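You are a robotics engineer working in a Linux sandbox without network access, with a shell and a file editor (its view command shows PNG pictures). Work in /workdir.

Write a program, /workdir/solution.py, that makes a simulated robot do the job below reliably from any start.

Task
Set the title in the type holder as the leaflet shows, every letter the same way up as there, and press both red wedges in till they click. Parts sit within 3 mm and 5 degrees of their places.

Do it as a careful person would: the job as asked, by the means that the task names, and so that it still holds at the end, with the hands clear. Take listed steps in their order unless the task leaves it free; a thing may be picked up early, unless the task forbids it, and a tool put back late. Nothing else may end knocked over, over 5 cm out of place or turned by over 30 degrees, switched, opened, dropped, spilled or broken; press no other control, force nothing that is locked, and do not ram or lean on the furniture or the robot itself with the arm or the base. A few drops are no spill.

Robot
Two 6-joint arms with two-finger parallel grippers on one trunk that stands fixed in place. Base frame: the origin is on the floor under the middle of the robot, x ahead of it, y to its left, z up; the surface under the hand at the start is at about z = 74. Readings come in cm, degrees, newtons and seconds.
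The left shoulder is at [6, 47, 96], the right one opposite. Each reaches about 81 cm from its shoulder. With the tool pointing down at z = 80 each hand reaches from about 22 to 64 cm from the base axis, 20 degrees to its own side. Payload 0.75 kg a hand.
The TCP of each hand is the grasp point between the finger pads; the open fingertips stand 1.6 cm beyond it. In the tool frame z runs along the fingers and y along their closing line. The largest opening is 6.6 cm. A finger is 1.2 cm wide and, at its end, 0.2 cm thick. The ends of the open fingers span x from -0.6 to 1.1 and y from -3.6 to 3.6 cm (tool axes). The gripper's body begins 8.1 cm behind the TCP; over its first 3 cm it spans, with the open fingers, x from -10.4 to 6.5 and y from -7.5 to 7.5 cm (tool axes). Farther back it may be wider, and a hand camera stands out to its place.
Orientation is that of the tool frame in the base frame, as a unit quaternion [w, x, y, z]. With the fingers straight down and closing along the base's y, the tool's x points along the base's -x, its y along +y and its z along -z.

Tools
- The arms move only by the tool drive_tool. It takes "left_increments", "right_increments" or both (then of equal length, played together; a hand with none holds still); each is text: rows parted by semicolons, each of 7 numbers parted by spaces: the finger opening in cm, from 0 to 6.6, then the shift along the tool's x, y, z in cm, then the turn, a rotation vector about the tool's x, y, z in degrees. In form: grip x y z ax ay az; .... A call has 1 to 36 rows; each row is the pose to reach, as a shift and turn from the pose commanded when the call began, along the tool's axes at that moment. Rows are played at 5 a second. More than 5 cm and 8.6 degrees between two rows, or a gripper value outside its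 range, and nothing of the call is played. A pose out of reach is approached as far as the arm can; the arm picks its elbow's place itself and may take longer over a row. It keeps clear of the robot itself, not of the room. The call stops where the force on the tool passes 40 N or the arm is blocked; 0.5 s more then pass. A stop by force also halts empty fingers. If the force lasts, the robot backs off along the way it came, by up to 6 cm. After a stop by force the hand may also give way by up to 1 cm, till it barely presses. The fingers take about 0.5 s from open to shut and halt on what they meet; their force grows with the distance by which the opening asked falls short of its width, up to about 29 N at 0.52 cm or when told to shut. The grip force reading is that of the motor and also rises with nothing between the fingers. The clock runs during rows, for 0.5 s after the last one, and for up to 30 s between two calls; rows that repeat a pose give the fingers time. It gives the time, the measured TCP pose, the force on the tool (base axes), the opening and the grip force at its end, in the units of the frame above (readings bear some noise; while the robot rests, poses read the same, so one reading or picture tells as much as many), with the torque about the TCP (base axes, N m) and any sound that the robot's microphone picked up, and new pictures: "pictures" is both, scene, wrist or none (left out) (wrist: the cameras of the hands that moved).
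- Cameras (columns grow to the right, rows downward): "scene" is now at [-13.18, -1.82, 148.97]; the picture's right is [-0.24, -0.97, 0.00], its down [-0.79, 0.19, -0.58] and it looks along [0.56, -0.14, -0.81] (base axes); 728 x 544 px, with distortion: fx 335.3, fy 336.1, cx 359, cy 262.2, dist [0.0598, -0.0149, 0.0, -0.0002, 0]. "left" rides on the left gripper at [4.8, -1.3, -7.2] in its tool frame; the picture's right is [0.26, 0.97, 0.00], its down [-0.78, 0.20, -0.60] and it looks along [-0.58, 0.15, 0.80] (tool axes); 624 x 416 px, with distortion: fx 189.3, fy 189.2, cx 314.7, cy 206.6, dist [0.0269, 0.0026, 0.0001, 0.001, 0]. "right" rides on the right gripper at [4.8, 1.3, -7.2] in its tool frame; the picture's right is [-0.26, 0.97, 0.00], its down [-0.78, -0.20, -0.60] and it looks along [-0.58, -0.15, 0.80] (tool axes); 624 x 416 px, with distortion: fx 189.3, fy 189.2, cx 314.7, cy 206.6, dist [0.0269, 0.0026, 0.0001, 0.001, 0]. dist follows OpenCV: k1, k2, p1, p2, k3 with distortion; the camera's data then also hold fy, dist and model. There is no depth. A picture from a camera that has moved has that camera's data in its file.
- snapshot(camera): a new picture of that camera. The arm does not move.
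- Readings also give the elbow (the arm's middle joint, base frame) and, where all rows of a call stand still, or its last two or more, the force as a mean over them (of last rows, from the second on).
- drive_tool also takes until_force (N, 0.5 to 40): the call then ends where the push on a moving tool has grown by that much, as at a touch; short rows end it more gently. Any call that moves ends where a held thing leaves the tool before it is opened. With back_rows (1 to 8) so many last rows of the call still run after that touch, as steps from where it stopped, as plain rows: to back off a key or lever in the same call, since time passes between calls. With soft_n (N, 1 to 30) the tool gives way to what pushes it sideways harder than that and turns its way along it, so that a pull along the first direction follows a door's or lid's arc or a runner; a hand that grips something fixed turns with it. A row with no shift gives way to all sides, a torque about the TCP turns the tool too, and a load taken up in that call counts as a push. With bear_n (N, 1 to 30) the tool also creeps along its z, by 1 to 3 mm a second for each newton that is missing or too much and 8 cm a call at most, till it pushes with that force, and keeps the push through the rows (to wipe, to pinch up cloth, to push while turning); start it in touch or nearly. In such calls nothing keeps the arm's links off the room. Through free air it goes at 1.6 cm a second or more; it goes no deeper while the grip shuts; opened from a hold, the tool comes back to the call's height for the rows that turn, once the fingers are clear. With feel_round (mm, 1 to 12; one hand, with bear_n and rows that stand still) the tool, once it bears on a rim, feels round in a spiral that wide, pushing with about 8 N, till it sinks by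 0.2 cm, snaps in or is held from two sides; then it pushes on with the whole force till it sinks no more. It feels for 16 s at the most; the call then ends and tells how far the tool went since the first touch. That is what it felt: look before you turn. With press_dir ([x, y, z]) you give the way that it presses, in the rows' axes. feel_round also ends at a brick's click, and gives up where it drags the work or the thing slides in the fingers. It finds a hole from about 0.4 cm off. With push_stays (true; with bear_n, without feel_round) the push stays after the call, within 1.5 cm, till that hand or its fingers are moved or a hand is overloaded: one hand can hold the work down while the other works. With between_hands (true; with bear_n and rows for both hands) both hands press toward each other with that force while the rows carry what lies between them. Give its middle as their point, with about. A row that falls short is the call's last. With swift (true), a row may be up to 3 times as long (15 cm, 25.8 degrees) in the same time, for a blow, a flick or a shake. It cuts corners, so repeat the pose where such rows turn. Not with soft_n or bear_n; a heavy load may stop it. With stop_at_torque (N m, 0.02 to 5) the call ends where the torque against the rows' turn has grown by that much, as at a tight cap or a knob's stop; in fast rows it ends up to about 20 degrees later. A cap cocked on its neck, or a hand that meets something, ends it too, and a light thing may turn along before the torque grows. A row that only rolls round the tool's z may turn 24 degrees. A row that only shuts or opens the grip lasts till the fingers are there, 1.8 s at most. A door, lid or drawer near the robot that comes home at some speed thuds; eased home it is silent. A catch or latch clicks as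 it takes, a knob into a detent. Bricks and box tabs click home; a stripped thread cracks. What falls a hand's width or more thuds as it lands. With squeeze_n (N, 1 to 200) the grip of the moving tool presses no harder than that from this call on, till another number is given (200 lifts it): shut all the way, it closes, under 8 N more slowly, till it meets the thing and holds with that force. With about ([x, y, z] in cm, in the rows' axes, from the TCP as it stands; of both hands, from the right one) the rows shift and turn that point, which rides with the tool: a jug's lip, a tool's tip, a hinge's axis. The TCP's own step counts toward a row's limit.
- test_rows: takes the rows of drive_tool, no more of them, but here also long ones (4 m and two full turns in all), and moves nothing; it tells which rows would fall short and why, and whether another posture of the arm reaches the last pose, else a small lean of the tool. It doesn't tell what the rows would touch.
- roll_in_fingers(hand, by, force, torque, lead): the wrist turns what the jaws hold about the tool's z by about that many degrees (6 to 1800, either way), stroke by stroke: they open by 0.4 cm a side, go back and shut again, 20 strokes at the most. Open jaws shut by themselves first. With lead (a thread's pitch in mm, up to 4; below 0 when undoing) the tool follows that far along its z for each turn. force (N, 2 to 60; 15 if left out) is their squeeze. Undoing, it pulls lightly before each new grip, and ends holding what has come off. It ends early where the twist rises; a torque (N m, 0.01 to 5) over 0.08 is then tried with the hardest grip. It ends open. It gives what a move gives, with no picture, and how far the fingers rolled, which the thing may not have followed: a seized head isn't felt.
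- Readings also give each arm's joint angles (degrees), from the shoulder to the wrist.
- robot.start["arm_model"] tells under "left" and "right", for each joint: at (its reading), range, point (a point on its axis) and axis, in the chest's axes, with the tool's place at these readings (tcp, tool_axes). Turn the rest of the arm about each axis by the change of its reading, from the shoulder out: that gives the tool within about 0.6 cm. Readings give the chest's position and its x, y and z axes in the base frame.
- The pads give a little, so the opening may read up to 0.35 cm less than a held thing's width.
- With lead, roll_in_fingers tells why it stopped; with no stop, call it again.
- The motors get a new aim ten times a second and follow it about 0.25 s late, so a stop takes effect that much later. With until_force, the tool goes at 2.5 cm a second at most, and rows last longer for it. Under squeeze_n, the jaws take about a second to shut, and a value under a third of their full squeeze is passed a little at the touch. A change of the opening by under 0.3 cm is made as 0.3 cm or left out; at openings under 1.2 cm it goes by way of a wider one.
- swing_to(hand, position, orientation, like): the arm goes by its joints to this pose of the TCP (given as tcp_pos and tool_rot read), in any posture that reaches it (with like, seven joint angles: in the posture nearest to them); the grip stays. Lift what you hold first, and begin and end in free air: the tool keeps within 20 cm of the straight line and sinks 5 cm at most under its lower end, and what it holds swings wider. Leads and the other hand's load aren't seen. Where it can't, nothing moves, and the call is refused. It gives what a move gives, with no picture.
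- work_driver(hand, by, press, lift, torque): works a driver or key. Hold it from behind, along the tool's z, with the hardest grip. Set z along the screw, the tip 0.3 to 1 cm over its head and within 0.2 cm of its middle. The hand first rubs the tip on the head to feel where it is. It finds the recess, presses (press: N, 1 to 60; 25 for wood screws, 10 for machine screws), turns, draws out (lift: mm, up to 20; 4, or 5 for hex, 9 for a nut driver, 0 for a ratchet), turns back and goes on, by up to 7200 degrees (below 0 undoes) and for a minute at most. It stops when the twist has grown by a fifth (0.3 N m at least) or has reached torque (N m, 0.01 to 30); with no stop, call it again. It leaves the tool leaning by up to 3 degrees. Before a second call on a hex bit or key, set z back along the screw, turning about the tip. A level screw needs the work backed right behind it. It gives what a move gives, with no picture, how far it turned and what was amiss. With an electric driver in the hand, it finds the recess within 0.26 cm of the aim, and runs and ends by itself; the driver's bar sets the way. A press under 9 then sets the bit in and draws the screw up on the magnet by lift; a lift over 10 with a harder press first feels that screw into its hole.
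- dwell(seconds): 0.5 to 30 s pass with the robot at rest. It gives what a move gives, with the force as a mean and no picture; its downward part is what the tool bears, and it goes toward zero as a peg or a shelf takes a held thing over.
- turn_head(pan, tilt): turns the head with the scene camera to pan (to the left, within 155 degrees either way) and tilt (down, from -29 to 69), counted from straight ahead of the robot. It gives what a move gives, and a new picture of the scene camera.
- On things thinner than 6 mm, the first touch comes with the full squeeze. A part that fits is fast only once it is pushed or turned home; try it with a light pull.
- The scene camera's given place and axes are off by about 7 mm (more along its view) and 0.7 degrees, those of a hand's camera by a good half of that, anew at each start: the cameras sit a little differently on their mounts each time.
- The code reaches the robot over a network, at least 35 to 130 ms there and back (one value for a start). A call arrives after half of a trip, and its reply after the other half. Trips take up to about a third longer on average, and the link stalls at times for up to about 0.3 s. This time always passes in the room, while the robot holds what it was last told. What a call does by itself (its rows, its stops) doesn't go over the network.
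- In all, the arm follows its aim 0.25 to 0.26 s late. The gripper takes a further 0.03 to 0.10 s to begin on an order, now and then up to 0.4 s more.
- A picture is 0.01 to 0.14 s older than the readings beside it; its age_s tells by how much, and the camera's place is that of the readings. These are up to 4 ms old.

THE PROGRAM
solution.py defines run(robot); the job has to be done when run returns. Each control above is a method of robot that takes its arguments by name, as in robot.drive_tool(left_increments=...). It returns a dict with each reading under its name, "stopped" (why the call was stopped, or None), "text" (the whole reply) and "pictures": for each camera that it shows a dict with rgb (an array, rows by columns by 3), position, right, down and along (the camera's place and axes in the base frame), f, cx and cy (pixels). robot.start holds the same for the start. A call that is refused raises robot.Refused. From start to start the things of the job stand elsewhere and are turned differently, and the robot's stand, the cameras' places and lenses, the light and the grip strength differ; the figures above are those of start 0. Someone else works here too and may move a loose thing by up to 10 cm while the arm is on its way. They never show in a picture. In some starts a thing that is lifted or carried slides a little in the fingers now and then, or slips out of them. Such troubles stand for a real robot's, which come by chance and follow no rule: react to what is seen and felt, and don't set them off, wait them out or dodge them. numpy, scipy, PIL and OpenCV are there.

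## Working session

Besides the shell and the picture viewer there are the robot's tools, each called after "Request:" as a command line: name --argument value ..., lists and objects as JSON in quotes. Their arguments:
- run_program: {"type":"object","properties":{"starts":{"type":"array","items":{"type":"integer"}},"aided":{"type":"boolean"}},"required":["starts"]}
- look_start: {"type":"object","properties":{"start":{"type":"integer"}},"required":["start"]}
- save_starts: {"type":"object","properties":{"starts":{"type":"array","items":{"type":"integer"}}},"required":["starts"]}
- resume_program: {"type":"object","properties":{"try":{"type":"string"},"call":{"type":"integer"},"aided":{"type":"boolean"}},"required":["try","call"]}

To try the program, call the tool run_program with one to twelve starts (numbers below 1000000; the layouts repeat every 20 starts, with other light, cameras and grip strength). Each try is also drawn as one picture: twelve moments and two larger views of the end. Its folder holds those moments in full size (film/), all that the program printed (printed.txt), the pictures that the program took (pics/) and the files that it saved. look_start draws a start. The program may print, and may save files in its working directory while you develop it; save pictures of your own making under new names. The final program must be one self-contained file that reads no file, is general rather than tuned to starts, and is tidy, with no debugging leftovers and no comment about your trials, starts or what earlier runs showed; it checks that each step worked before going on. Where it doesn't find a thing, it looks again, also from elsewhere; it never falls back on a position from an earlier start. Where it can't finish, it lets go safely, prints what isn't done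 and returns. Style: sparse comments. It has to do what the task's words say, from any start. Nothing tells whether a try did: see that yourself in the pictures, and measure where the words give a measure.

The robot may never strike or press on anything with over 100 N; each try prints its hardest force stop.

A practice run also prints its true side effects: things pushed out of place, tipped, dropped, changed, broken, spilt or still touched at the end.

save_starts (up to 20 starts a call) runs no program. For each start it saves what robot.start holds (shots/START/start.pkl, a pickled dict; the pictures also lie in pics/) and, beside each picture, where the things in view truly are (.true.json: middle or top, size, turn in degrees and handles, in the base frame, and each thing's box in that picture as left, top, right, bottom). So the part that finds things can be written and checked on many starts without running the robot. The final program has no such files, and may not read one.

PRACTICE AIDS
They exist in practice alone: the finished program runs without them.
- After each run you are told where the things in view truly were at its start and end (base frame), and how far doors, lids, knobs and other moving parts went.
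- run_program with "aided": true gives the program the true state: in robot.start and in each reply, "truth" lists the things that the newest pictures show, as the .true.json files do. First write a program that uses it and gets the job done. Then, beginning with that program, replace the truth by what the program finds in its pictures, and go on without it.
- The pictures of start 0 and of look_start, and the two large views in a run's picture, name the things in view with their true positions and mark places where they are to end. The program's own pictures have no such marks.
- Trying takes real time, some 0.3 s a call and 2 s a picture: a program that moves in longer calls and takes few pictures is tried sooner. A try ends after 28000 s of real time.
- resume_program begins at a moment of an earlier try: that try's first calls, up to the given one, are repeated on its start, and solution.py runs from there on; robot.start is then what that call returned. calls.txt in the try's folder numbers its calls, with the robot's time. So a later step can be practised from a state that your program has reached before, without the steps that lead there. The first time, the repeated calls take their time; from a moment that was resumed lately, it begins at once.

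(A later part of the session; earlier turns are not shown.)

```bash
cd /workdir && cat src/e_find.py src/f_table.py
```

```text
# ---------------------------------------------------------------- finding things

def seek_holder(view, near, reach, turns):
    """Best match of the holder's top view around a guess: (score, pose)."""
    step, half = 0.25, np.array([11.5, 10.5])
    x, y = np.meshgrid(*(np.arange(-round(h / step), round(h / step) + 1) * step for h in half), indexing='ij')
    template = np.zeros((*x.shape, 2), np.float32)
    template[(x > 4.7) & (np.abs(y) < 0.8)] = -0.9, 0.8
    template[(np.abs(x) < 4.76) & (np.abs(y) < 9)] = -0.6, -0.9
    template[(np.abs(np.abs(x) - ROW_X) < ROW_HALF) & (np.abs(y) < END)] = -0.85, -0.9
    cut = int(5 / step)
    template, best = blur(template, 0.8)[cut:], (-1, near)
    for turn in turns:
        plane = near @ flat(0, 0, 1.6, turn)
        img, seen = view.rectify(plane, half + reach, step)
        score = correlate(tone(img)[cut:], seen[cut:], template)
        i, j = np.unravel_index(score.argmax(), score.shape)
        if score[i, j] > best[0]:
            best = score[i, j], plane @ pose((i * step - reach, j * step - reach, -1.6))
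    return best


def first_sight(view):
    """The holder's pose in a view whose camera is known only roughly, as fit() gives it."""
    guess, fits = seek_holder(view, np.eye(4), 3.5, range(-8, 9, 2))[1], []
    steps = np.diag([0, 0, 1.2, 5, 5, 0])[1:5]
    for step in [*steps, *-steps[1:]]:
        T = seek_holder(view, guess @ twist(step), 1.5, [0])[1]
        fits.append(fit([view], HOLDER, T, spread(2, 2, 3, 15, 15, 8), levels=(2,)))
    return fit([view], HOLDER, max(fits, key=lambda f: f.match).pose, spread(2, 2, 2, 12, 12, 8), rounds=15)


def top_templates(kinds):
    """Top views of the kinds at every turn on a 0.1 cm grid, as masks and zero-mean unit patterns."""
    def paint(polygons, turn):
        canvas = np.zeros((4 * 39, 4 * 39), np.uint8)
        for polygon in polygons:
            points = polygon[:, :2] @ flat(0, 0, 0, turn)[:2, :2].T * 40 + 77.5
            cv2.fillPoly(canvas, [np.round(points[:, ::-1]).astype(np.int32)], 1)
        return cv2.resize(canvas.astype(np.float32), (39, 39), interpolation=cv2.INTER_AREA)

    names, masks, patterns = [], [], []
    for kind in kinds:
        half = np.array(HEAD if kind == 'wedge' else (DEPTH, WIDTH[kind])) / 2
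        shape, window = (glyph(kind), half + 0.03) if kind in LETTERS else ([slab(*half, 0)], half + 0.45)
        for turn in range(0, 180 if kind in SYMMETRIC else 360, 10):
            mask = paint([slab(*np.maximum(window, [0, 1]), 0)], turn).ravel()
            pattern = blur(paint(shape, turn), 0.8).ravel()
            pattern -= pattern @ mask / mask.sum()
            names.append((kind, turn))
            masks.append(mask)
            patterns.append(mask * pattern / np.sqrt(mask @ pattern ** 2))
    return names, np.array(masks), np.array(patterns)


TEMPLATES = {kinds[0]: top_templates(kinds) for kinds in (LETTERS, ['spacer'], ['wedge'])}


def cue_for(family, img, seen):
    """The picture that tells this family of parts best, and a map of where one may be."""
    r, g, b = np.moveaxis(np.log(img + 8), -1, 0)
    feature = {'spacer': b - r + 0.3 * g, 'wedge': 1.5 * r - g - 0.2 * b}.get(family, g)
    feature = np.where(seen > 0, feature, np.median(feature[seen > 0])).astype(np.float32)
    if family in LETTERS:
        strokes = cv2.morphologyEx(feature, cv2.MORPH_TOPHAT, cv2.getStructuringElement(cv2.MORPH_ELLIPSE, (8, 8)))
        return feature + 2 * (g - b), blur(strokes, 6.5)[..., 0] / 0.11
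    blob = (blur(feature, 4) - blur(feature, 16))[..., 0]
    return feature, blob / 0.1 if family == 'spacer' else blob / 0.2 * (blur(r - g, 3)[..., 0] > 0.55)


def refine(views, kind, starts, sigmas, axes=None):
    """The part that explains the pictures best, fitted from several poses.

    The sigmas hold along and about the given axes, or else level ones through the part's middle.
    """
    fits = [fit(views, FACES[kind], T, doubt_in(T, pose(Part(kind, T).middle) if axes is None else axes, *sigmas))
            for T in starts]
    best = max(fits, key=lambda f: f.gain)
    return Part(kind, best.pose, best.match, best.gain)


def among(view, parts, middle):
    return with_scenery(view, [(HOLDER, np.eye(4))] + [(FACES[p.kind], p.pose) for p in parts if p.apart(middle) < 12], middle)


def grounds(view, x, y):
    """The heights at which something may stand at a spot: a galley is browner than the table."""
    img, seen = view.rectify(pose((x, y, 0.4)), (2.2, 2.2), 0.2)
    seen[4:-4, 4:-4] = 0
    brown = ((tone(img)[..., 1] > 0.7) * seen).sum() / (seen.sum() + 1)
    return [0] * int(brown < 0.65) + [GALLEY[2]] * int(brown > 0.25)


def identify(view, kind, top, yaw):
    """Fits a part whose top shows at a point; tries the turns and stances that look alike from above."""
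    eye, starts = view.camera[:3, 3], []
    ways = [(STANCES[0], turn) for turn in (range(0, 180, 20) if kind == 'O' else [0])]
    if kind not in LETTERS:
        ways += itertools.product(STANCES[1:4:2], range(0, 360, 90))
    for z, (stance, turn) in itertools.product(grounds(view, *top[:2]), ways):
        height = z + np.ptp(apply(stance, BOX[kind])[:, 2])
        x, y, _ = eye + (top - eye) * (height - eye[2]) / (top[2] - eye[2])
        starts.append(resting(kind, stance, x, y, z, yaw + turn))
    return refine([view], kind, starts, (1, 1, 0.25, 1, 1, 40))


def find_parts(view, centre, reach, allowed):
    """Upright parts on the table or the galleys within reach of a point."""
    parts, base = [], np.mean(grounds(view, *centre[:2])) if reach < 8 else 0.4
    for family, (names, masks, patterns) in TEMPLATES.items():
        plane = pose((*centre[:2], base + HEIGHT[family]))
        img, seen = view.rectify(plane, (reach + 2.6, reach + 2.6), 0.1)
        if seen.sum() < 500:
            continue
        feature, cue = cue_for(family, img, seen)
        peaks = (cue > 1) & (cue == ndimage.maximum_filter(cue, 19)) & (ndimage.uniform_filter(seen, 21) > 0.93)
        peaks = np.argwhere(peaks[25:-25, 25:-25]) + 25
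        for i, j in sorted(peaks, key=lambda p: -cue[p[0], p[1]])[:14]:
            windows = np.lib.stride_tricks.sliding_window_view(feature[i - 25:i + 26, j - 25:j + 26], (39, 39))
            windows = windows.reshape(169, -1) - feature[i, j]
            variance = windows ** 2 @ masks.T - (windows @ masks.T) ** 2 / masks.sum(1)
            scores = windows @ patterns.T / np.sqrt(variance + 0.002 * masks.sum(1))
            shift, best = np.unravel_index(scores.argmax(), scores.shape)
            kind, turn = names[best]
            top = plane[:3, 3] + np.r_[np.add((i, j), divmod(shift, 13)) - 6 - len(seen) // 2, 0] * 0.1
            if scores.max() < 0.6 or not allowed(*top[:2]):
                continue
            part = identify(view, kind, top, turn)
            if part.upright and part.score > 0.5 and scores.max() + part.score > 1.3:
                top, yaw = apply(part.pose, HEIGHT[kind] * UP), yaw_of(part.pose)
                yaw = (yaw + 45) % 180 - 45 if kind in SYMMETRIC else yaw
                parts.append(Part(kind, flat(*top - HEIGHT[kind] * UP, yaw), (part.score + scores.max()) / 2, part.gain, True))
    parts.sort(key=lambda p: -p.score)
    return [p for n, p in enumerate(parts) if all(p.apart(other.middle) > 1.2 for other in parts[:n])]


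def coloured(view, kind):
    """Where a view shows the colour of a kind of part."""
    r, g, b = np.moveaxis(np.log(blur(view.img, 1) + 8), -1, 0)
    if kind == 'spacer':
        return (r - b < 0.11) & (g > 3.9)
    return (r - g > 0.55) & (g - b < 0.13) if kind == 'wedge' else (g - b > 0.33) & (2 * g - b - r > 0.1)


def stray_patches(view, kind, known):
    """Points where something of the kind's colour lies that is not a known part, the likeliest first."""
    holder = [np.vstack([slab(4.76, 9, 0), slab(4.49, 7.5, RIM)])] * (kind == 'spacer')
    marked = view.without([part.corners for part in known] + holder, 3)
    marked.img = np.float32(coloured(view, kind) * marked.free)
    plane = pose((*view.camera[:2, 3], 1.8))
    share = blur(marked.rectify(plane, (18, 18), 0.25)[0], 3)[..., 0]
    peaks = np.argwhere((share > 0.3) & (share == ndimage.maximum_filter(share, 11)))
    return [apply(plane, (*peak * 0.25 - 18, 0)) for peak in sorted(peaks, key=lambda p: -share[p[0], p[1]])]


def depth_in(points, parts):
    """How deep points lie in the holder, the table or the parts."""
    depths = [holder_height(*points[:, :2].T) - points[:, 2]]
    for part in parts:
        local = apply(inv(part.pose), points)
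        depths.append(np.minimum(local - BOX[part.kind].min(0), BOX[part.kind].max(0) - local).min(1))
    return np.max(depths, 0)


def odd_spots(views, kind, spot, known):
    """Places near a spot where the views agree on a colour that the scenery does not explain."""
    grid = np.mgrid[-4:4.1:0.25, -4:4.1:0.25, 0.6:4.4:0.25] + np.r_[spot[:2], 0][:, None, None, None]
    points, votes, count = grid.reshape(3, -1).T, 0, 1
    for view in views:
        change = blur((view.img - view.backdrop) / (view.backdrop.mean(2, keepdims=True) + 20), 1)
        odd = coloured(view, kind) & ((change.mean(2) > 0.1) | (view.behind == 0) if kind == 'spacer' else norm(change, axis=2) > 0.2)
        u, v = view.project(apply(inv(view.camera), points)).T
        odd, free = (ndimage.map_coordinates(blur(np.float32(a), 8)[..., 0], [v, u], order=0) for a in (odd * view.free, view.free))
        votes, count = votes + odd, count + free
    votes = (votes / count * (depth_in(points, known) < -0.4)).reshape(grid.shape[1:])
    peaks = np.flatnonzero((votes > max(0.08, 0.6 * votes.max())) & (votes == ndimage.maximum_filter(votes, 7)))
    odd_spots.dbg = votes.max()  # DBG
    return points[sorted(peaks, key=lambda i: -votes.flat[i])[:3]]


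CUBE_TURNS = [pose(turn=turn) for turn in Rotation.create_group('O').as_rotvec(degrees=True)]


def find_fallen(views, kind, spot, known):
    """The part near a spot, however it lies, from several views; None if nothing there looks like it."""
    views = [among(view, known, np.r_[spot[:2], 2]) for view in views]
    middles, centred = odd_spots(views, kind, spot, known), pose(-HEIGHT[kind] / 2 * UP)
    find_fallen.dbg = [middles, odd_spots.dbg]  # DBG
    if not len(middles):
        return None
    doubt = doubt_in(centred, np.eye(4), 2, 2, 2, 60, 60, 60)
    core = np.array(list(itertools.product(*np.linspace(BOX[kind].min(0) + 0.35, BOX[kind].max(0) - 0.35, 4).T)))

    def best(starts, faces, levels, rounds):
        fits = [fit(views, faces, T @ centred, doubt, levels, rounds) for T in starts]
        fits.sort(key=lambda f: 2 * abs(f.gain) * np.mean(depth_in(apply(f.pose, core), known) > 0) - f.gain)
        find_fallen.dbg.append(np.array([(f.match, f.gain / 1000) for f in fits[:2]]).ravel())  # DBG
        return [f.pose @ inv(centred) for f in fits], fits[0]

    turns = [flat(0, 0, 0, yaw) @ pose(turn=tilt) @ stance for stance in STANCES[:4:2] + STANCES[3:4]
             for tilt in ((0, 0, 0), (35, 0, 0), (0, 35, 0)) for yaw in range(0, 360 if any(tilt) else 180, 30)]
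    middles = [pose(middle - drop * UP) for middle in middles for drop in (0, 0.8)]
    blocks = best([middle @ turn for middle in middles for turn in turns], BLOCK[kind], (3,), 4)[0]
    block = best(blocks[:12], BLOCK[kind], (2,), 10)[0][0]
    poses = [block @ turn for turn in CUBE_TURNS] + [middle @ flat(0, 0, 0, yaw) for middle in middles for yaw in range(0, 360, 30)]
    poses = best(poses, FACES[kind], (2,), 6)[0]
    (T, *_), found = best(poses[:6], FACES[kind], (2, 1), 8)
    if kind == 'spacer' and T[2, 2] < 0:
        T = T @ STANCES[5]
    return Part(kind, T @ centred, found.match, found.gain) if found.match > 0.4 and found.gain > 250 else None


class Table:
    """What the head camera shows round the holder: the galleys, and how high the hand has to stay."""
    STEP, HALF = 0.5, np.array([36, 56])

    def __init__(self, view):
        self.galleys = self.seek_galleys(view)
        img, seen = view.rectify(np.eye(4), self.HALF, self.STEP)
        self.x, self.y = x, y = np.meshgrid(*(np.arange(-h, h + 0.1, self.STEP) for h in self.HALF), indexing='ij')
        shades = blur(tone(img), 0.7)
        edges = np.hypot(cv2.Sobel(shades, -1, 1, 0), cv2.Sobel(shades, -1, 0, 1)).max(2) / 8 > 0.07
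        self.off_holder = np.minimum(np.maximum(np.abs(x) - 4.8, np.abs(y) - 9), np.hypot(x - x.clip(0, 11), y) - 1)
        self.off_galleys = np.min([self.outside(g, x, y) for g in self.galleys] + [x * 0 + 99], 0)
        near_parts = np.min([self.outside(g, x - dx, y) for g in self.galleys for dx in (0, 2.5)] + [x * 0 + 99], 0)
        foreign = (edges | (seen == 0)) & (self.off_holder > 2.8) & (near_parts > 2)
        self.off_foreign = ndimage.distance_transform_edt(~foreign) * self.STEP
        backdrop = np.where(foreign & (x > 13), x, 99).min(0)
        self.floor = np.max([np.where(self.off_holder < 2, 3, np.where(self.off_galleys < 2.5, 2, 1.2)),
                             8.7 * (self.off_foreign < 2), 4 * (x + 1 - ndimage.minimum_filter1d(backdrop, 7))], 0)

    @staticmethod
    def outside(galley, x, y):
        u, v = np.tensordot(galley[:2, :2].T, [x - galley[0, 3], y - galley[1, 3]], 1)
        return np.maximum(np.abs(u) - GALLEY[0], np.abs(v) - GALLEY[1])

    def seek_galleys(self, view):
        template = np.zeros((51, 33, 2), np.float32)
        template[4:-4, 4:-4] = -1, 0.5
        found, plane = [], pose((0, 0, GALLEY[2]))
        for turn in range(-90, 90, 4):
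            img, seen = view.rectify(plane @ flat(0, 0, 0, turn), (48, 48), self.STEP)
            score = correlate(tone(img), seen, blur(template, 0.7))
            for i, j in np.argwhere((score > 0.6) & (score == ndimage.maximum_filter(score, 15))):
                shift = (np.array([i, j]) + [25, 16]) * self.STEP - 48
                found.append((score[i, j], flat(0, 0, 0, turn) @ pose((*shift, 0))))
        galleys = []
        for _, T in sorted(found, key=lambda f: -f[0]):
            if 12 < norm(T[:2, 3]) < 40 and all(norm((T - g)[:2, 3]) > 11 for g in galleys):
                galleys.append(T)
                say('galley', '%.2f' % _, T[:2, 3], '%.0f' % yaw_of(T))  # DBG
        return galleys[:2]

    def at(self, layer, x, y):
        return ndimage.map_coordinates(layer, (np.array([x, y]).reshape(2, -1) + self.HALF[:, None]) / self.STEP,
                                       order=0, mode='nearest')

    def within(self, x, y):
        """Whether a spot is clear of things that do not belong to the job."""
        return self.at(self.off_foreign, x, y)[0] > 1 or self.at(self.off_galleys, x, y)[0] < 0

    def headroom(self, tool, parts):
        """How far the gripper's body stays above what it must not touch."""
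        points = apply(tool, HAND)
        floor = self.at(self.floor, *points[:, :2].T)
        if parts:
            tops = np.array([(*part.middle[:2], part.corners[:, 2].max() + 0.8) for part in parts])
            floor = np.maximum(floor, ((norm(points[:, None, :2] - tops[:, :2], axis=2) < 4) * tops[:, 2]).max(1))
        return (points[:, 2] - floor).min()
```

```bash
cd /workdir && sed -n 1,330p src/g_job.py
```

```text
# ---------------------------------------------------------------- planning

# As on the leaflet: each row from right to left, the row by the handle first.
ROWS = ((ROW_X, ('P', 'O', 'C', 'K', 'E', 'T', 'wedge')),
        (-ROW_X, ('spacer', 'M', 'E', 'M', 'O', 'spacer', 'wedge')))


class Slot:
    def __init__(self, kind, x, y, before):
        self.kind, self.before, self.part = kind, before, None
        self.pose = pose((x, y, FLOOR))

    def entry(self):
        """Where the part goes down into the row: a little clear of its neighbour."""
        x, y, z = self.pose[:3, 3]
        if self.before and self.before.part:
            y += self.before.part.middle[1] - self.before.pose[1, 3]
        return pose((x, min(y + 0.45, END - WIDTH[self.kind] / 2 + 0.05), z))

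    def holds(self, part):
        x, y, z = np.abs(part.pose - self.pose)[:3, 3]
        heading = abs(part.pose[0, 0]) if self.kind in SYMMETRIC else part.pose[0, 0]
        return (part.score > 0.45 and part.gain > 450 and part.upright and heading > 0.99 and x < 0.3 and z < 0.4
                and y < (0.5 if self.pose[1, 3] > 3 else 0.9))


class Grasp:
    """The tool's pose in the frame of a part that rests in a stance. At yaw 90 or -90 it closes across the row."""
    BLADE = np.vstack([FINGER[0][:4] * (1 - s) + FINGER[0][[4, 8, 7, 9]] * s for s in (0, 0.15, 0.3)])

    def __init__(self, arm, kind, stance, yaw, lean, rise):
        self.arm, self.kind, self.lean, self.name = arm, kind, lean, (arm.side, yaw, lean)
        corners, closing = apply(stance, BOX[kind]), flat(0, 0, 0, yaw)[:3, 1]
        spot = apply(stance, {'wedge': 1.95, 'spacer': 1.35}.get(kind, 1.5) * UP)
        spot += closing * (closing @ (corners.mean(0) - spot))
        spot[2] = max(spot[2], corners[:, 2].min() + 0.8) + rise
        self.axis = np.abs(closing @ stance[:3, :3]).argmax()
        self.span = (*(HEAD if kind == 'wedge' else (DEPTH, WIDTH[kind])), HEIGHT[kind])[self.axis]
        self.opening = self.span + 1.3
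        self.pivot = inv(stance) @ flat(*spot, yaw)
        self.tool = self.pivot @ hand_pose((-0.004 * lean, 0, 0), 0, lean) @ pose(-TIP)
        self.blades = apply(self.tool, np.vstack(both_fingers([self.BLADE], self.opening)))
        self.penalty = abs(lean - 28) / 25 + (self.axis > 0) + 4 * rise

    def __repr__(self): return '<%s %s>' % (self.kind, self.name)  # DBG

    def hover(self, T):
        """The shift that takes the fingertips clear of a part at pose T."""
        top = apply(inv(self.pivot), BOX[self.kind])[:, 2].max()
        return (T @ self.pivot)[:3, 2] * (top + 2.2)


def effort(A, B):
    step = untwist(inv(A) @ B)
    return norm(step[:3]) / 50 + norm(step[3:]) / 200


class Planner:
    """Chooses the next leg for a part: into its slot, or to a stop on the table where it is turned or handed over."""

    def __init__(self, job, slot, part):
        self.table, self.arms, self.failed, self.slot, self.part = job.table, job.arms, job.failed, slot, part
        self.others = [p for p in job.parts() if p is not part]
        room = np.min([self.table.off_holder, self.table.off_galleys, self.table.off_foreign]
                      + [np.hypot(self.table.x - p.middle[0], self.table.y - p.middle[1]) - 2 for p in self.others], 0)
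        self.spots = []
        for x, y in ((-11, 0), (-12, 5), (-12, -5), (-16, 0)):
            merit = np.minimum(room, 5) - 0.3 * np.hypot(self.table.x - x, self.table.y - y)
            self.spots.append([layer.flat[merit.argmax()] for layer in (self.table.x, self.table.y)])

    def grasps(self, stance):
        rises = (0, 0.5) if self.part.on_holder() and not self.part.upright else (0,)
        return [Grasp(arm, self.part.kind, stance, yaw, lean, rise) for arm in self.arms for yaw in (-90, 90, 0, 180)
                for lean in (42, 35, 30, 24, 15, 3, -10, -20, -30, -48) for rise in rises]

    def stops(self, stance):
        return [resting(self.part.kind, stance, x, y, 0, yaw) for x, y in self.spots for yaw in range(-180, 180, 30)]

    def cost(self, grasp, T):
        """How hard it is to hold the part at pose T with this grasp; infinite if it cannot be done."""
        tool = T @ grasp.tool
        if tool[2, 2] > -0.55 or abs(tool[2, 1]) > 0.7:
            return np.inf
        strain = grasp.arm.strain(tool)
        if np.isinf(strain) or self.table.headroom(tool, self.others) < 0:
            return np.inf
        points = apply(T, grasp.blades)
        if (points[:, 2] < holder_height(*points[:, :2].T) + 0.05).any():
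            return np.inf
        for part in self.others:
            if part.apart(T[:3, 3]) < 8:
                local = apply(inv(part.pose), points)
                if np.all((local > BOX[part.kind].min(0) - 0.2) & (local < BOX[part.kind].max(0) + 0.2), 1).any():
                    return np.inf
        low = max(0, 4.9 - apply(tool, HAND)[:, 2].min())
        return max(strain, grasp.arm.strain(lifted(tool, 4))) + 0.7 * low + 3 * abs(tool[2, 1])

    def settings(self):
        """The ways to hold an upright part in its slot: (cost, grasp, pose)."""
        slot, ways = self.slot, []
        for grasp in self.grasps(STANCES[0]):
            for turn in (0,) if slot.kind in LETTERS else (0, 180):
                if grasp.axis == 0 and 10 < grasp.lean < 40:
                    entry, home = (T @ flat(0, 0, 0, turn) for T in (slot.entry(), slot.pose))
                    cost = max(self.cost(grasp, entry), self.cost(grasp, home))
                    if slot.kind == 'wedge':
                        cost += grasp.arm.strain(lifted(home @ grasp.tool, -3))
                    ways.append((cost + 2 * grasp.penalty, grasp, entry))
        return [way for way in ways if way[0] < np.inf]

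    def turnings(self):
        """The ways to put a toppled part down a quarter turn nearer to upright."""
        stance, settings, ways = self.part.stance, self.settings(), []
        stops = [T for better in STANCES if round(better[2, 2] - stance[2, 2]) == 1 for T in self.stops(better)]
        onward = [min(self.least(settings, T), 8) if T[2, 2] > 0.5 else 0 for T in stops]
        for grasp in self.grasps(stance):
            costs = [self.cost(grasp, T) + rest for T, rest in zip(stops, onward)]
            ways.append((min(costs), grasp, stops[np.argmin(costs)]))
        return [way for way in ways if way[0] < np.inf]

    def least(self, ways, T):
        return min([cost + self.cost(grasp, T) for cost, grasp, _ in ways] + [np.inf])

    def leg(self):
        """(cost, part, grasp, pose to bring it to). Only a part that is sure goes straight into its slot."""
        part, standing = self.part, self.part.stance[2, 2] > 0.5
        ways = self.settings() if standing else self.turnings()
        legs = [(cost + self.cost(grasp, part.pose) + effort(part.pose, T) + 3 * self.failed.count(grasp.name), grasp, T)
                for cost, grasp, T in ways if part.sure or not standing]
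        if min([leg[0] for leg in legs] + [np.inf]) > min([way[0] for way in ways] + [np.inf]) + 4:
            stops = self.stops(part.stance)
            onward = [self.least(ways, T) for T in stops]
            for grasp in self.grasps(part.stance):
                cost = self.cost(grasp, part.pose) + grasp.penalty + 3 + 3 * self.failed.count(grasp.name)
                legs += [(cost + rest + self.cost(grasp, T) + effort(part.pose, T), grasp, T)
                         for T, rest in zip(stops, onward) if cost + rest < np.inf]
        cost, grasp, T = min(legs, key=lambda leg: leg[0], default=(np.inf, None, None))
        return cost + 5 * max(0, 0.75 - part.score), part, grasp, T


# ---------------------------------------------------------------- the job

TABLE_Z, CARRY = 74.0, 5.2


class Job:
    def __init__(self, robot):
        self.robot, self.calibration = robot, Calibration()
        self.arms = [Arm(robot, side, self.calibration) for side in ('right', 'left')]
        self.slots, self.loose, self.failed = [], [], []
        self.table = self.active = self.grasp = self.in_hand = self.as_taken = None
        self.last_at, self.disturbed = np.zeros(3), False
        for x, kinds in ROWS:
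            for i, kind in enumerate(kinds):
                y = -END + sum(WIDTH[k] for k in kinds[:i]) + WIDTH[kind] / 2
                self.slots.append(Slot(kind, x, y, self.slots[-1] if i else None))

    def placed(self):
        return [slot.part for slot in self.slots if slot.part]

    def parts(self):
        return self.loose + self.placed()

    def missing(self, kind):
        return sum(slot.kind == kind for slot in self.slots) - sum(part.kind == kind for part in self.parts())

    # ------------------------------------------------------------ getting ready

    def prepare(self):
        for arm in self.arms:
            arm.move(hand_pose((32, 24 * arm.sign, 99), 0, 0), touching=True)
            arm.swing(hand_pose((32, 24 * arm.sign, 99), 0, 0))
            for where, yaw, lean in (((44, 22, 100), 0, -75), ((44, 28, 102), 15, -85), ((38, 10, 92), 0, 10)):
                arm.move(hand_pose(np.multiply(where, (1, arm.sign, 1)), yaw * arm.sign, lean))
                if calibrate_mount(arm):
                    break
            arm.move(hand_pose((31, 45 * arm.sign, 99), 20 * arm.sign, 0), grip=6.6)
        self.find_holder()
        for arm in self.arms:
            self.calibrate(arm)
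            for galley in self.table.galleys:
                if galley[1, 3] * arm.sign > 0:
                    for along in (-6, 0, 7):
                        self.survey(apply(galley, (along, 0, 0)), arm)

    def find_holder(self):
        for pan, tilt in ((0, 50), (20, 55), (-20, 55), (0, 40)):
            view = View(self.robot.turn_head(pan=pan, tilt=tilt)['pictures']['scene'])
            guess = seek_holder(view, flat(45, 0, TABLE_Z, 0), 28, range(-180, 180, 10))[1]
            score, guess = seek_holder(view, guess, 2, range(-6, 7, 2))
            T, _, match, _ = fit([view], HOLDER, guess, spread(2, 2, 0.3, 1, 1, 8), levels=(1,))
            say('holder', '%.2f %.2f' % (score, match), T[:3, 3], '%.1f' % yaw_of(T))  # DBG
            if score > 0.6 and match > 0.5:
                self.calibration.origin = flat(*T[:2, 3], TABLE_Z, yaw_of(T))
                view.camera = inv(self.calibration.origin) @ view.camera
                self.table = Table(view)
                SHOTS.append(dict(side='scene', reply={'pictures': {'scene': self.robot.snapshot(camera='scene')['pictures']['scene']}}, camera=view.camera, tag='scene'))  # DBG
                return
        raise Trouble('the type holder is not in sight')

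    def calibrate(self, arm):
        """Learns the arm's errors from four looks at the holder that agree."""
        good, before = 0, copy.deepcopy(vars(self.calibration))
        arm.tag = 'calibrate'  # DBG
        for x, y, z, yaw, lean in 2 * ((-3, 9, 13, 90, 30), (-4, 5, 10, 60, 30), (-3, 6, 9, 115, 30), (-7, 7, 9, 90, 10),
                                       (-5, 7, 12, 75, 25), (-2, 6, 11, 90, 33), (-6, 4, 12, 100, 20)):
            view = self.look_from(arm, hand_pose((x, arm.sign * y, z), arm.sign * yaw, lean))
            if good and self.locate_holder(view, 0.6) is not None:
                good += 1
            else:
                vars(self.calibration).update(copy.deepcopy(before))
                view.camera = arm.camera_at(view.q)
                T, info, match, _ = first_sight(view)
                say('first look', '%.2f' % match, untwist(T))  # DBG
                good = int(match > 0.55)
                if good:
                    self.calibration.learn(view, T, info)
            if good == 4:
                img, seen = view.rectify(pose(RIM * UP), (0.5, 6), 0.25)
                grey = np.median(img[seen > 0], 0)
                arm.gains = grey.mean() / grey
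                return
        raise Trouble('the %s hand cannot make out the holder' % arm.side)

    # ------------------------------------------------------------ looking

    def locate_holder(self, view, least=0.5, held=()):
        """Updates the calibration; returns where this view shows the holder, or None."""
        doubt = self.calibration.doubt(view)
        clear = view.without([part.corners for part in (*self.parts(), *held)], 3)
        T, info, match, _ = fit([clear], HOLDER, np.eye(4), 2 * doubt)
        jump = untwist(T)
        say('  holder', jump, '%.2f' % match, '%.1f' % (jump @ inv(doubt) @ jump))  # DBG
        if match < least or jump @ inv(doubt) @ jump > 30:
            return None
        return self.calibration.learn(view, T, info)

    def note_parts(self, view, centre, reach):
        """Brings the list of loose parts up to date with those that the view shows upright."""
        found = find_parts(view, centre, reach, lambda x, y: (abs(x) > 5.2 or abs(y) > 9.5) and self.table.within(x, y))
        for part in found:
            part.score -= 0.3 * part.apart(view.camera[:3, 3]) / view.camera[2, 3]
            old = [p for p in self.loose if p.apart(part.middle) < 1.5]
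            if not old or part.score > old[0].score - 0.05:
                self.loose = [p for p in self.loose if p not in old] + [part]
            twins = [p for p in self.loose if p.kind == part.kind and p not in found]
            if twins and self.missing(part.kind) < 0:
                self.loose.remove(min(twins, key=lambda p: p.apart(part.middle)))
        say('  seen', found)  # DBG
        return found

    def arms_for(self, spot):
        first = self.active if self.active and abs(spot[1]) < 6 else self.arms[int(spot[1] > 0)]
        return sorted(self.arms, key=lambda arm: arm is not first)

    def can_look(self, arm, T):
        return arm.strain(T) < 2 and self.table.headroom(T, self.parts()) > 1

    def survey(self, spot, arm):
        """Looks down on a spot and notes the parts round it."""
        arm.tag = 'survey'  # DBG
        for back in (0, 3, 6, 10):
            for yaw, lean in ((90, 25), (120, 25), (60, 10)):
                T = hand_pose((spot[0] - back, spot[1] + 4 * arm.sign, 11), yaw * arm.sign, lean)
                if self.can_look(arm, T):
                    view = self.look_from(arm, T)
                    self.note_parts(view, view.camera[:3, 3], 13)
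                    return view

    def circle(self, spot):
        """Slanting views of a spot from several sides."""
        def stations(arm):
            found = {}
            for yaw in range(-180, 180, 15):
                for lean in (0, 12, -10, 24):
                    T = hand_pose((0, 0, 0), yaw, lean)
                    camera = T @ arm.mount()
                    T[:3, 3] = np.r_[spot[:2], 1.5] - camera[:3, 3] - 16 * camera[:3, 2]
                    if yaw not in found and self.can_look(arm, T):
                        found[yaw] = T
            return list(found.values())

        arm, poses = max(((arm, stations(arm)) for arm in self.arms_for(spot)), key=lambda a: min(len(a[1]), 14))
        poses.sort(key=lambda T: arm.joints_for(T)[5])
        arm.tag = 'circle'  # DBG
        chosen = sorted({round(s * (len(poses) - 1)) for s in (0.05, 0.35, 0.65, 0.95)}) if poses else []
        return [self.look_from(arm, poses[i]) for i in chosen]

    def inspect(self, kind, spot):
        """Looks a spot over for a part in any position."""
        views = self.circle(spot)
        part = find_fallen(views, kind, spot, self.parts()) if views else None
        say('  INSPECT', kind, spot[:2], part, find_fallen.dbg[-1])  # DBG
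        for s in SHOTS[-len(views):]: s.update(tag='circle ' + kind, spot=spot, known=[(p.kind, p.pose) for p in self.parts()])  # DBG
        return part

    def search(self, kind, near):
        """Looks for a part that is not on the list, first round where it was last."""
        spots = sorted(itertools.product((-16, -6, 4, 12), range(-30, 31, 10)), key=lambda spot: norm(spot - near[:2]))
        missing, tried = self.missing(kind), []
        for spot in [near] + spots:
            view = self.survey(spot, self.arms_for(spot)[0])
            leads = [] if view is None else stray_patches(view, kind, self.parts())
            leads = [lead for lead in leads if self.table.within(*lead[:2])][:2]
            for lead in sorted(leads, key=lambda lead: norm(lead - near)) + [near]:
                if self.missing(kind) >= missing and all(norm((lead - other)[:2]) > 3 for other in tried):
                    tried.append(lead)
                    self.loose += filter(None, [self.inspect(kind, lead)])
            if self.missing(kind) < missing:
                return
        raise Trouble('a %s cannot be found' % kind)

    def recognise(self, part, view):
        """Finds a listed part again at about its place and lists it anew; None if it is not there."""
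        self.loose.remove(part)
        seen = []
        if part.upright and not part.on_holder() and view.camera[2, 2] < -0.75:
            seen = [p for p in self.note_parts(view, part.middle, 5) if p in self.loose and p.apart(part.middle) < 2]
        if not seen:
            starts = [pose((x, y, 0)) @ part.pose for x in (-0.45, 0, 0.45) for y in (-0.45, 0, 0.45)]
            seen = [refine([among(view, self.parts(), part.middle)], part.kind, starts, (0.6, 0.6, 0.15, 2, 2, 10))]
            say('  relocated', seen)  # DBG
            if seen[0].score < 0.45 or seen[0].gain < 100:
                return None
            seen[0].sure = part.sure and seen[0].score > 0.65
            self.loose += seen
        return seen[0] if seen[0].kind == part.kind and seen[0].sure >= part.sure else None

    # ------------------------------------------------------------ moving about
```

```bash
cd /workdir && sed -n 331,700p src/g_job.py; cat src/z_run.py; cat build.sh drops.sh lg.sh dev/drop.py; cat dev/env.py
```

```text
    def park(self):
        arm, self.active = self.active, None
        if arm:
            self.route(arm, hand_pose((-15, 30 * arm.sign, 17), 70 * arm.sign, 15), hold=0)

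    def travel(self, arm, goal, **options):
        if self.active is not arm:
            self.park()
        self.active = arm
        self.route(arm, goal, **options)

    def route(self, arm, goal, **options):
        """Goes to a pose by a way that keeps above the things on the table."""
        for clearance in (8.3, 12):
            start, best = arm.tool(), None
            first = arm.line(lifted(start, clearance - start[2, 3]), speed=2) if start[2, 3] < clearance - 0.3 else []
            q = first[-1] if first else arm.q
            for back, up in ((0, 0), (0, 3), (6, 2), (12, 4)):
                path = arm.sweep(q, goal)
                if back or up:
                    path = arm.sweep(q, pose((-back, 0, up)) @ arm.tool_at(path[len(path) // 2]))
                    path += arm.sweep(path[-1], goal)
                room = min(min(self.table.headroom(arm.tool_at(p), self.parts()), 1 + arm.leeway(p)) for p in path)
                if best is None or room > best[0] + 0.3:
                    best = room, path
                if room > 0.5:
                    break
            if arm.follow(first + best[1], **options):
                return
        raise Trouble('the %s arm was stopped on its way' % arm.side)

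    def look_from(self, arm, T):
        self.travel(arm, T, grip=6.6, hold=2, picture=True)
        return arm.look()

    # ------------------------------------------------------------ handling

    def held(self):
        return Part(self.grasp.kind, self.active.tool() @ self.in_hand)

    def hand_for(self, T):
        return T @ inv(self.in_hand)

    def short_of(self, T):
        return (T - self.held().pose)[:3, 3]

    def approach(self, part, grasp):
        """Brings the open fingers over the part and looks again; returns it, or None if it is not there."""
        arm, hover = grasp.arm, grasp.hover(part.pose)
        self.travel(arm, lifted(pose(hover) @ part.pose @ grasp.tool, 2), grip=grasp.opening, hold=0)
        for _ in range(3):
            arm.move(pose(hover) @ part.pose @ grasp.tool, speed=1.5, hold=2, picture=True)
            seen = self.recognise(part, arm.look())
            if seen is None:
                return None
            if part.kind in SYMMETRIC and (inv(part.pose) @ seen.pose)[0, 0] < 0:
                seen = self.loose[self.loose.index(seen)] = Part(seen.kind, seen.pose @ flat(0, 0, 0, 180), seen.score, seen.gain, seen.sure)
            shift, turn, part = seen.apart(part.middle), norm(untwist(inv(part.pose) @ seen.pose)[3:]), seen
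            if turn > 15:
                return None
            if shift < 0.7 and turn < 5:
                break
        return part

    def pick(self, part, grasp):
        """Takes the part up; False if that did not work."""
        arm = grasp.arm
        arm.tag = 'pick ' + part.kind  # DBG
        part = self.approach(part, grasp)
        if part is None:
            return False
        hover, goal = grasp.hover(part.pose), part.pose @ grasp.tool
        up = hover / norm(hover)
        arm.move(pose(hover - 1.5 * up) @ goal, speed=1)
        arm.creep((goal - arm.tool())[:3, 3] + 0.45 * up)
        arm.creep((goal - arm.tool())[:3, 3] * [0.7, 0.7, 1])
        offset = (inv(arm.tool()) @ part.pose - inv(grasp.tool))[:3, 3] * [1, 0, 1]
        arm.fingers(0, rows=3)
        say('  gripped', arm.gap, (arm.tool() - goal)[:3, 3])  # DBG
        self.loose.remove(part)
        if not -0.22 < arm.gap - grasp.span < 0.15:
            self.failed.append(grasp.name)
            arm.relax(grasp.opening)
            return False
        self.grasp, arm.load = grasp, grasp.span
        self.in_hand = self.as_taken = pose(offset) @ inv(grasp.tool)
        rise = CARRY - part.corners[:, 2].min()
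        arm.move(lifted(arm.tool(), rise), speed=1.2, hold=2, picture=True, touching=True)
        if self.check_hold(arm.look()) < 0.55 and part.sure:
            self.failed.append(grasp.name)
            self.set_aside()
            return False
        return True

    def check_hold(self, view):
        """Measures how the part sits in the fingers; returns the match."""
        part = Part(self.grasp.kind, view.tool @ self.as_taken)
        pivot = part.pose @ self.grasp.pivot
        starts = [pivot @ pose((x, 0, 0), (0, turn, 0)) @ inv(pivot) @ part.pose
                  for x, turn in ((0, 0), (-0.4, 0), (0.4, 0), (0, -15), (0, 15), (0, -30), (0, 30))]
        seen = refine([view], part.kind, starts[:1], (0.4, 0.06, 0.25, 0.7, 4, 1), pivot)
        if seen.score < 0.65:
            seen = refine([view], part.kind, starts, (0.4, 0.06, 0.25, 0.7, 4, 1), pivot)
        say('  held', untwist(inv(part.pose) @ seen.pose), '%.2f' % seen.score)  # DBG
        if seen.score > 0.55:
            self.in_hand = inv(view.tool) @ seen.pose
        return seen.score

    def touch_down(self, T):
        """Lowers the held part till it stands."""
        for _ in range(8):
            if self.active.creep(-np.clip(-self.short_of(T)[2], 0.35, 0.8) * UP) > 0.2:
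                break
        say('  down at', -self.short_of(T))  # DBG

    def let_go(self, opening):
        arm, part = self.active, self.held()
        rise = part.corners[:, 2].max() + 2.2 - apply(arm.tool(), TIP)[2]
        self.grasp = None
        arm.relax(opening)
        arm.move(lifted(arm.tool(), rise), speed=1, hold=2, picture=True)
        return arm.look()

    def put_down(self, T):
        arm, grasp = self.active, self.grasp
        arm.tag = 'put ' + grasp.kind  # DBG
        self.travel(arm, self.hand_for(lifted(T, CARRY)), hold=0)
        arm.move(self.hand_for(lifted(T, 1.4)), speed=1.5, hold=2, picture=True)
        self.check_hold(arm.look())
        self.touch_down(T)
        self.last_at = self.held().middle
        self.note_parts(self.let_go(grasp.opening), self.last_at, 5)

    def set_aside(self):
        """Puts whatever is held down on a free spot of the table."""
        part = self.held()
        planner = Planner(self, None, part)
        self.put_down(min(planner.stops(part.stance), key=lambda T: planner.cost(self.grasp, T) + effort(part.pose, T)))

    def enter_row(self, entry):
        """Lowers the held part between the walls of its row. False if it stays on top of them."""
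        arm, rim = self.active, RIM - FLOOR
        arm.move(self.hand_for(lifted(entry, 2.8)), speed=1.2, hold=2, picture=True)
        view = arm.look()
        self.check_hold(view)
        holder = self.locate_holder(view, held=[self.held()])
        if holder is not None:
            entry = pose(apply(holder, entry[:3, 3]) - entry[:3, 3]) @ entry
        arm.move(self.hand_for(lifted(entry, rim + 0.9)), speed=0.7)
        arm.creep(self.short_of(lifted(entry, rim + 0.35)))
        sway = 0.35
        for _ in range(7):
            blocked = arm.creep(np.maximum(self.short_of(entry), (-1, -1, -0.75))) > 0.25
            if blocked and self.short_of(entry)[2] < -0.3:
                arm.wiggle(self.short_of(entry) * [1, 1, 0], np.array([sway, 0, 0]))
                sway += 0.2
            off = -self.short_of(entry)
            say('  enter', off, blocked, arm.force)  # DBG
            if off[2] < 0.3 or sway > 0.7:
                break
        return off[2] < 0.6 and abs(off[0]) < 0.25

    def close_up(self, slot):
        """Slides the held part along the row till it and those before it move no farther."""
        for _ in range(5):
            before = self.short_of(slot.pose)[1]
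            self.active.creep(np.array([0, -0.5, 0]))
            if self.short_of(slot.pose)[1] < before + 0.2 and before > -0.25:
                break
        say('  in at', -self.short_of(slot.pose), self.active.force)  # DBG

    def press_home(self, entry):
        """Pushes the held wedge down, keeping it upright, till it clicks."""
        arm = self.active
        clicks, anchor = arm.clicks, arm.tool()[:3, 3] - [0, 0.05, 0]
        for _ in range(16):
            astray = (anchor - arm.tool()[:3, 3]) * [1, 1, 0]
            if arm.clicks > clicks or norm(astray) > 0.5 or norm(arm.force) > 35:
                break
            arm.bear_down(2.5, 0.7 * astray)
            say('  press', -self.short_of(entry), arm.force)  # DBG

    def insert(self, slot, entry):
        arm, grasp = self.active, self.grasp
        arm.tag = 'insert ' + grasp.kind  # DBG
        self.travel(arm, self.hand_for(lifted(entry, CARRY - FLOOR)), hold=0)
        for aside in (0, 0, 0.2, -0.2):
            clicks = arm.clicks
            if self.enter_row(pose((aside, 0, 0)) @ entry):
                if slot.kind != 'wedge':
                    self.close_up(slot)
                    break
                if arm.clicks == clicks:
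                    self.press_home(entry)
            if slot.kind == 'wedge' and arm.clicks > clicks:
                break
            arm.relax(0)
            arm.load = grasp.span
            arm.move(lifted(arm.tool(), 3.5), speed=1, touching=True)
        else:
            self.failed.append(grasp.name)
            self.disturbed = True
            return self.set_aside()
        part = Part(slot.kind, pose((0, -self.short_of(entry)[1], 0)) @ entry)
        view = self.let_go(grasp.span + 0.7)
        self.locate_holder(view, held=[part])
        self.confirm(slot, part, [view])

    def confirm(self, slot, part, views):
        """Counts the part as set if it is seen to stand in its slot."""
        slot.part, self.last_at = None, part.middle
        starts = [pose((0, y, 0)) @ part.pose for y in (0, -0.4, 0.4)]
        seen = refine([among(view, self.parts(), part.middle) for view in views], slot.kind, starts, (0.15, 0.5, 0.1, 1, 1, 1))
        say('  SET', seen, untwist(inv(slot.pose) @ seen.pose))  # DBG
        if not slot.holds(seen):
            say('TROUBLE not confirmed')  # DBG
            seen = self.inspect(slot.kind, part.middle)
        if seen and slot.holds(seen):
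            slot.part = Part(slot.kind, pose((0, seen.middle[1] - part.middle[1], 0)) @ part.pose)
        elif seen:
            self.loose.append(seen)

    def review(self):
        """Looks both rows over. What stands after a gap has to come out again."""
        self.disturbed = False
        views = self.circle(np.zeros(3))
        for slot in self.slots:
            if slot.part and slot.before and not slot.before.part:
                self.loose.append(slot.part)
                slot.part = None
            elif slot.part:
                self.confirm(slot, slot.part, views)

    # ------------------------------------------------------------ the whole

    def empty_slots(self):
        return [slot for slot in self.slots if not slot.part]

    def next_leg(self):
        """What lies on the holder goes first, else a part for the next slot."""
        slots = {slot.kind: slot for slot in reversed(self.empty_slots())}
        wanted = self.empty_slots()[0].kind
        parts = [p for p in self.loose if p.on_holder()] or [p for p in self.loose if p.kind == wanted]
        cost, part, grasp, goal = min((Planner(self, slots[p.kind], p).leg() for p in parts), key=lambda leg: leg[0])
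        say('PLAN', '%.1f' % cost, part, grasp, goal is not None and Part(part.kind, goal))  # DBG
        return part, grasp, goal

    def advance(self):
        """Brings one part a leg nearer to its slot."""
        part, grasp, goal = self.next_leg()
        self.last_at = part.middle
        if grasp is None:
            self.loose.remove(part)
            return
        self.disturbed |= part.on_holder()
        try:
            if not self.pick(part, grasp):
                say('TROUBLE not picked')  # DBG
            elif Part(part.kind, goal).on_holder():
                self.insert(self.empty_slots()[0], goal)
            else:
                self.put_down(goal)
        except Dropped:
            fallen = self.held()
            self.last_at, self.grasp, grasp.arm.load = fallen.middle, None, None
            self.disturbed |= fallen.on_holder()
            say('TROUBLE dropped at', self.last_at, grasp.arm.tag)  # DBG

    def work(self):
        best, legs = len(self.slots), 0
        while self.empty_slots():
            if len(self.empty_slots()) < best:
                best, legs, self.failed = len(self.empty_slots()), 0, []
            legs += 1
            if legs > 25:
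                raise Trouble('the %s could not be set' % self.empty_slots()[0].kind)
            for kind in WIDTH:
                while self.missing(kind) > 0:
                    self.search(kind, self.last_at)
            self.advance()
            if not self.empty_slots() or self.disturbed and self.all_clear():
                self.review()

    def all_clear(self):
        return not any(p.on_holder() for p in self.loose) and all(self.missing(kind) <= 0 for kind in WIDTH)

    def give_up(self):
        """Puts down what is held and takes the hand away."""
        for step in (lambda: self.grasp and self.set_aside(), self.park):
            try:
                step()
            except (Trouble, self.robot.Refused) as trouble:
                print('While letting go:', trouble)


def run(robot):
    job = Job(robot)
    try:
        job.prepare()
        job.work()
        job.park()
        print('The title is set and both wedges have clicked.')
    except (Trouble, robot.Refused) as trouble:
        say(traceback.format_exc())  # DBG
        job.give_up()
        print('Stopped: %s. Not set: %s.' % (trouble, ', '.join(slot.kind for slot in job.empty_slots()) or 'nothing'))
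    except Exception as e: say(traceback.format_exc()); print('crash', e)  # DBG
    pickle.dump(SHOTS, open('shots.pkl', 'wb'))  # DBG
#!/bin/bash
# build.sh [dev-run-file]: concatenates src into solution.py ; FINAL=1 strips debug lines
cd /workdir
if [ -n "$1" ]; then cat src/[a-y]_*.py dev/ck.py "$1" > solution.py; else cat src/[a-z]_*.py > solution.py; fi
if [ -n "$FINAL" ]; then sed -i '/# DBG$/d' solution.py; fi
python3 -m py_compile solution.py
#!/bin/bash
# drops.sh lift carry tilt maxn weights : solution.py with forced drops
cd /workdir; (cat src/[a-z]_*.py; echo "LIFT,CARRY_P,TILT,MAXN,WEIGHT=$1,$2,$3,$4,dict($5)"; cat dev/drop.py) > solution.py; python3 -m py_compile solution.py
#!/bin/bash
# lg.sh run-glob : trouble-related log lines
for r in /workdir/runs/$1*; do echo "== $(basename $r) $(grep -c PLAN $r/log.txt) legs"; grep -E "${2:-TROUBLE|INSPECT|FORCED|!!.*(stopped|reach|pop)|Error|Trouble}" $r/log.txt | cut -c1-${3:-150}; done


# test harness: lets go of the part at random moments
_rng=np.random.default_rng(); _P=dict(lift=LIFT,carry=CARRY_P,tilt=TILT); _count={}
_pick,_travel=Job.pick,Job.travel
def _release(job):
    arm=job.active; _count[job.grasp.kind]=_count.get(job.grasp.kind,0)+1
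    arm.fingers(job.grasp.span+1.2,rows=2); arm.fingers(0,rows=3)
def _chance(job,what):
    k=job.grasp.kind
    return _count.get(k,0)<MAXN and _rng.random()<_P[what]*WEIGHT.get(k,1)
def _tilt(job):
    if _rng.random()<_P['tilt']:
        a=job.active; T=a.tool(); p=job.held().pose@job.grasp.pivot
        G=lifted(p@pose(turn=(0,-_rng.uniform(15,60),0))@inv(p)@T,.7)
        if a.strain(G)<9: a.move(G)
def pick(job,part,grasp):
    ok=_pick(job,part,grasp)
    if ok and _chance(job,'lift'): say('FORCED lift'); _tilt(job); _release(job)
    return ok
def travel(job,arm,goal,**o):
    if job.grasp and _chance(job,'carry'):
        s=_rng.choice([_rng.uniform(.3,1),_rng.uniform(.85,1),1]); say('FORCED carry %.2f'%s)
        path=arm.sweep(arm.q,goal); arm.follow(path[:max(1,int(round(s*len(path))))]); _tilt(job); _release(job)
    return _travel(job,arm,goal,**o)
Job.pick,Job.travel=pick,travel
import sys,glob
sys.path.insert(0,'/workdir/dev')
for _f in sorted(glob.glob('/workdir/src/[a-y]_*.py')): exec(compile(open(_f).read(),_f,'exec'))
def say(*a): print(*a)
def grid(ims,cols):
    h=max(i.shape[0] for i in ims); w=max(i.shape[1] for i in ims)
    ims=[cv2.copyMakeBorder(np.ascontiguousarray(i),0,h-i.shape[0],0,w-i.shape[1],cv2.BORDER_CONSTANT) for i in ims]
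    while len(ims)%cols: ims.append(ims[0]*0)
    return np.vstack([np.hstack(ims[i:i+cols]) for i in range(0,len(ims),cols)])
def bgr(a,sc=1,gain=1): return cv2.resize((a*gain).clip(0,255).astype(np.uint8)[...,::-1],None,fx=sc,fy=sc,interpolation=cv2.INTER_CUBIC)
class Lazy:
    def __init__(s,raw): s.raw=raw; s.tags=[r['tag'] for r in raw]; s.c={}
    def __len__(s): return len(s.raw)
    def __getitem__(self,i):
        if isinstance(i,slice): return [self[j] for j in range(len(self))[i][:8]]
        if i in self.c: return self.c[i]
        s=self.raw[i]; v=View(s['reply']['pictures'][s['side']],s.get('gains',1)); v.__dict__.update(s); v.whole=v.free.copy()
        if s['side']!='scene':
            v.gap=s['reply'][s['side']+'_finger_gap']
            v=v.without([apply(v.tool,p) for p in both_fingers([FINGER[0],np.vstack([FINGER[0][4:],FINGER[1],FINGER_ROOT])],v.gap)])
        self.c[i]=v
        if len(self.c)>12: del self.c[next(iter(self.c))]
        return v
def shots(run): return Lazy(pickle.load(open(glob.glob(f'/workdir/runs/{run}*')[0]+'/shots.pkl','rb')))
def inspections(S):
    T=S.tags; i=0
    while i<len(T):
        if T[i][:7]=='circle ':
            j=i
            while j<len(T) and T[j]==T[i] and np.all(S.raw[j]['spot']==S.raw[i]['spot']): j+=1
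            yield T[i][7:],i,j; i=j
        else: i+=1
def overlay(view,faces,T,img,sc,col=(0,255,0),off=(0,0)):
    X=inv(view.camera)@T; eye=inv(X)[:3,3]
    for P,n,key in faces:
        if (eye-P[0])@n<=0: continue
        C=in_front(apply(X,P))
        if len(C)>2: cv2.polylines(img,[np.round(((view.project(C)-off+.5)*sc-.5)*16).astype(np.int32)],True,col,1,cv2.LINE_AA,4)
    return img
def around(view,T,r,sc,gain=1):
    u,v=view.project(apply(inv(view.camera)@T,[[0,0,0]]))[0].round().astype(int)
    im=cv2.copyMakeBorder(view.img,400,400,400,400,0)[v+400-r:v+400+r,u+400-r:u+400+r]
    return bgr(im,sc,gain),(u-r,v-r)
def label(im,t): return cv2.putText(np.ascontiguousarray(im),str(t),(3,14),0,.45,(0,255,255))

def kind_of(t): return 'wedge' if 'wedge' in t['name'] else 'spacer' if 'spacer' in t['name'] else {v:k for k,v in WIDTH.items()}[t['size'][0]]
def truth(v): return [t for t in v.reply.get('truth',[]) if any(w in t['name'] for w in('letter','spacer','wedge'))]
def things(v): return [(kind_of(t),flat(t['centre'][0]-50.5,t['centre'][1]+4,t['centre'][2]-74-t['size'][2]/2,t['yaw']+90)) for t in truth(v)]
RUNS=['008','009','010_start3','012_start1','012_start4','012_start5','012_start6','012_start7']
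```

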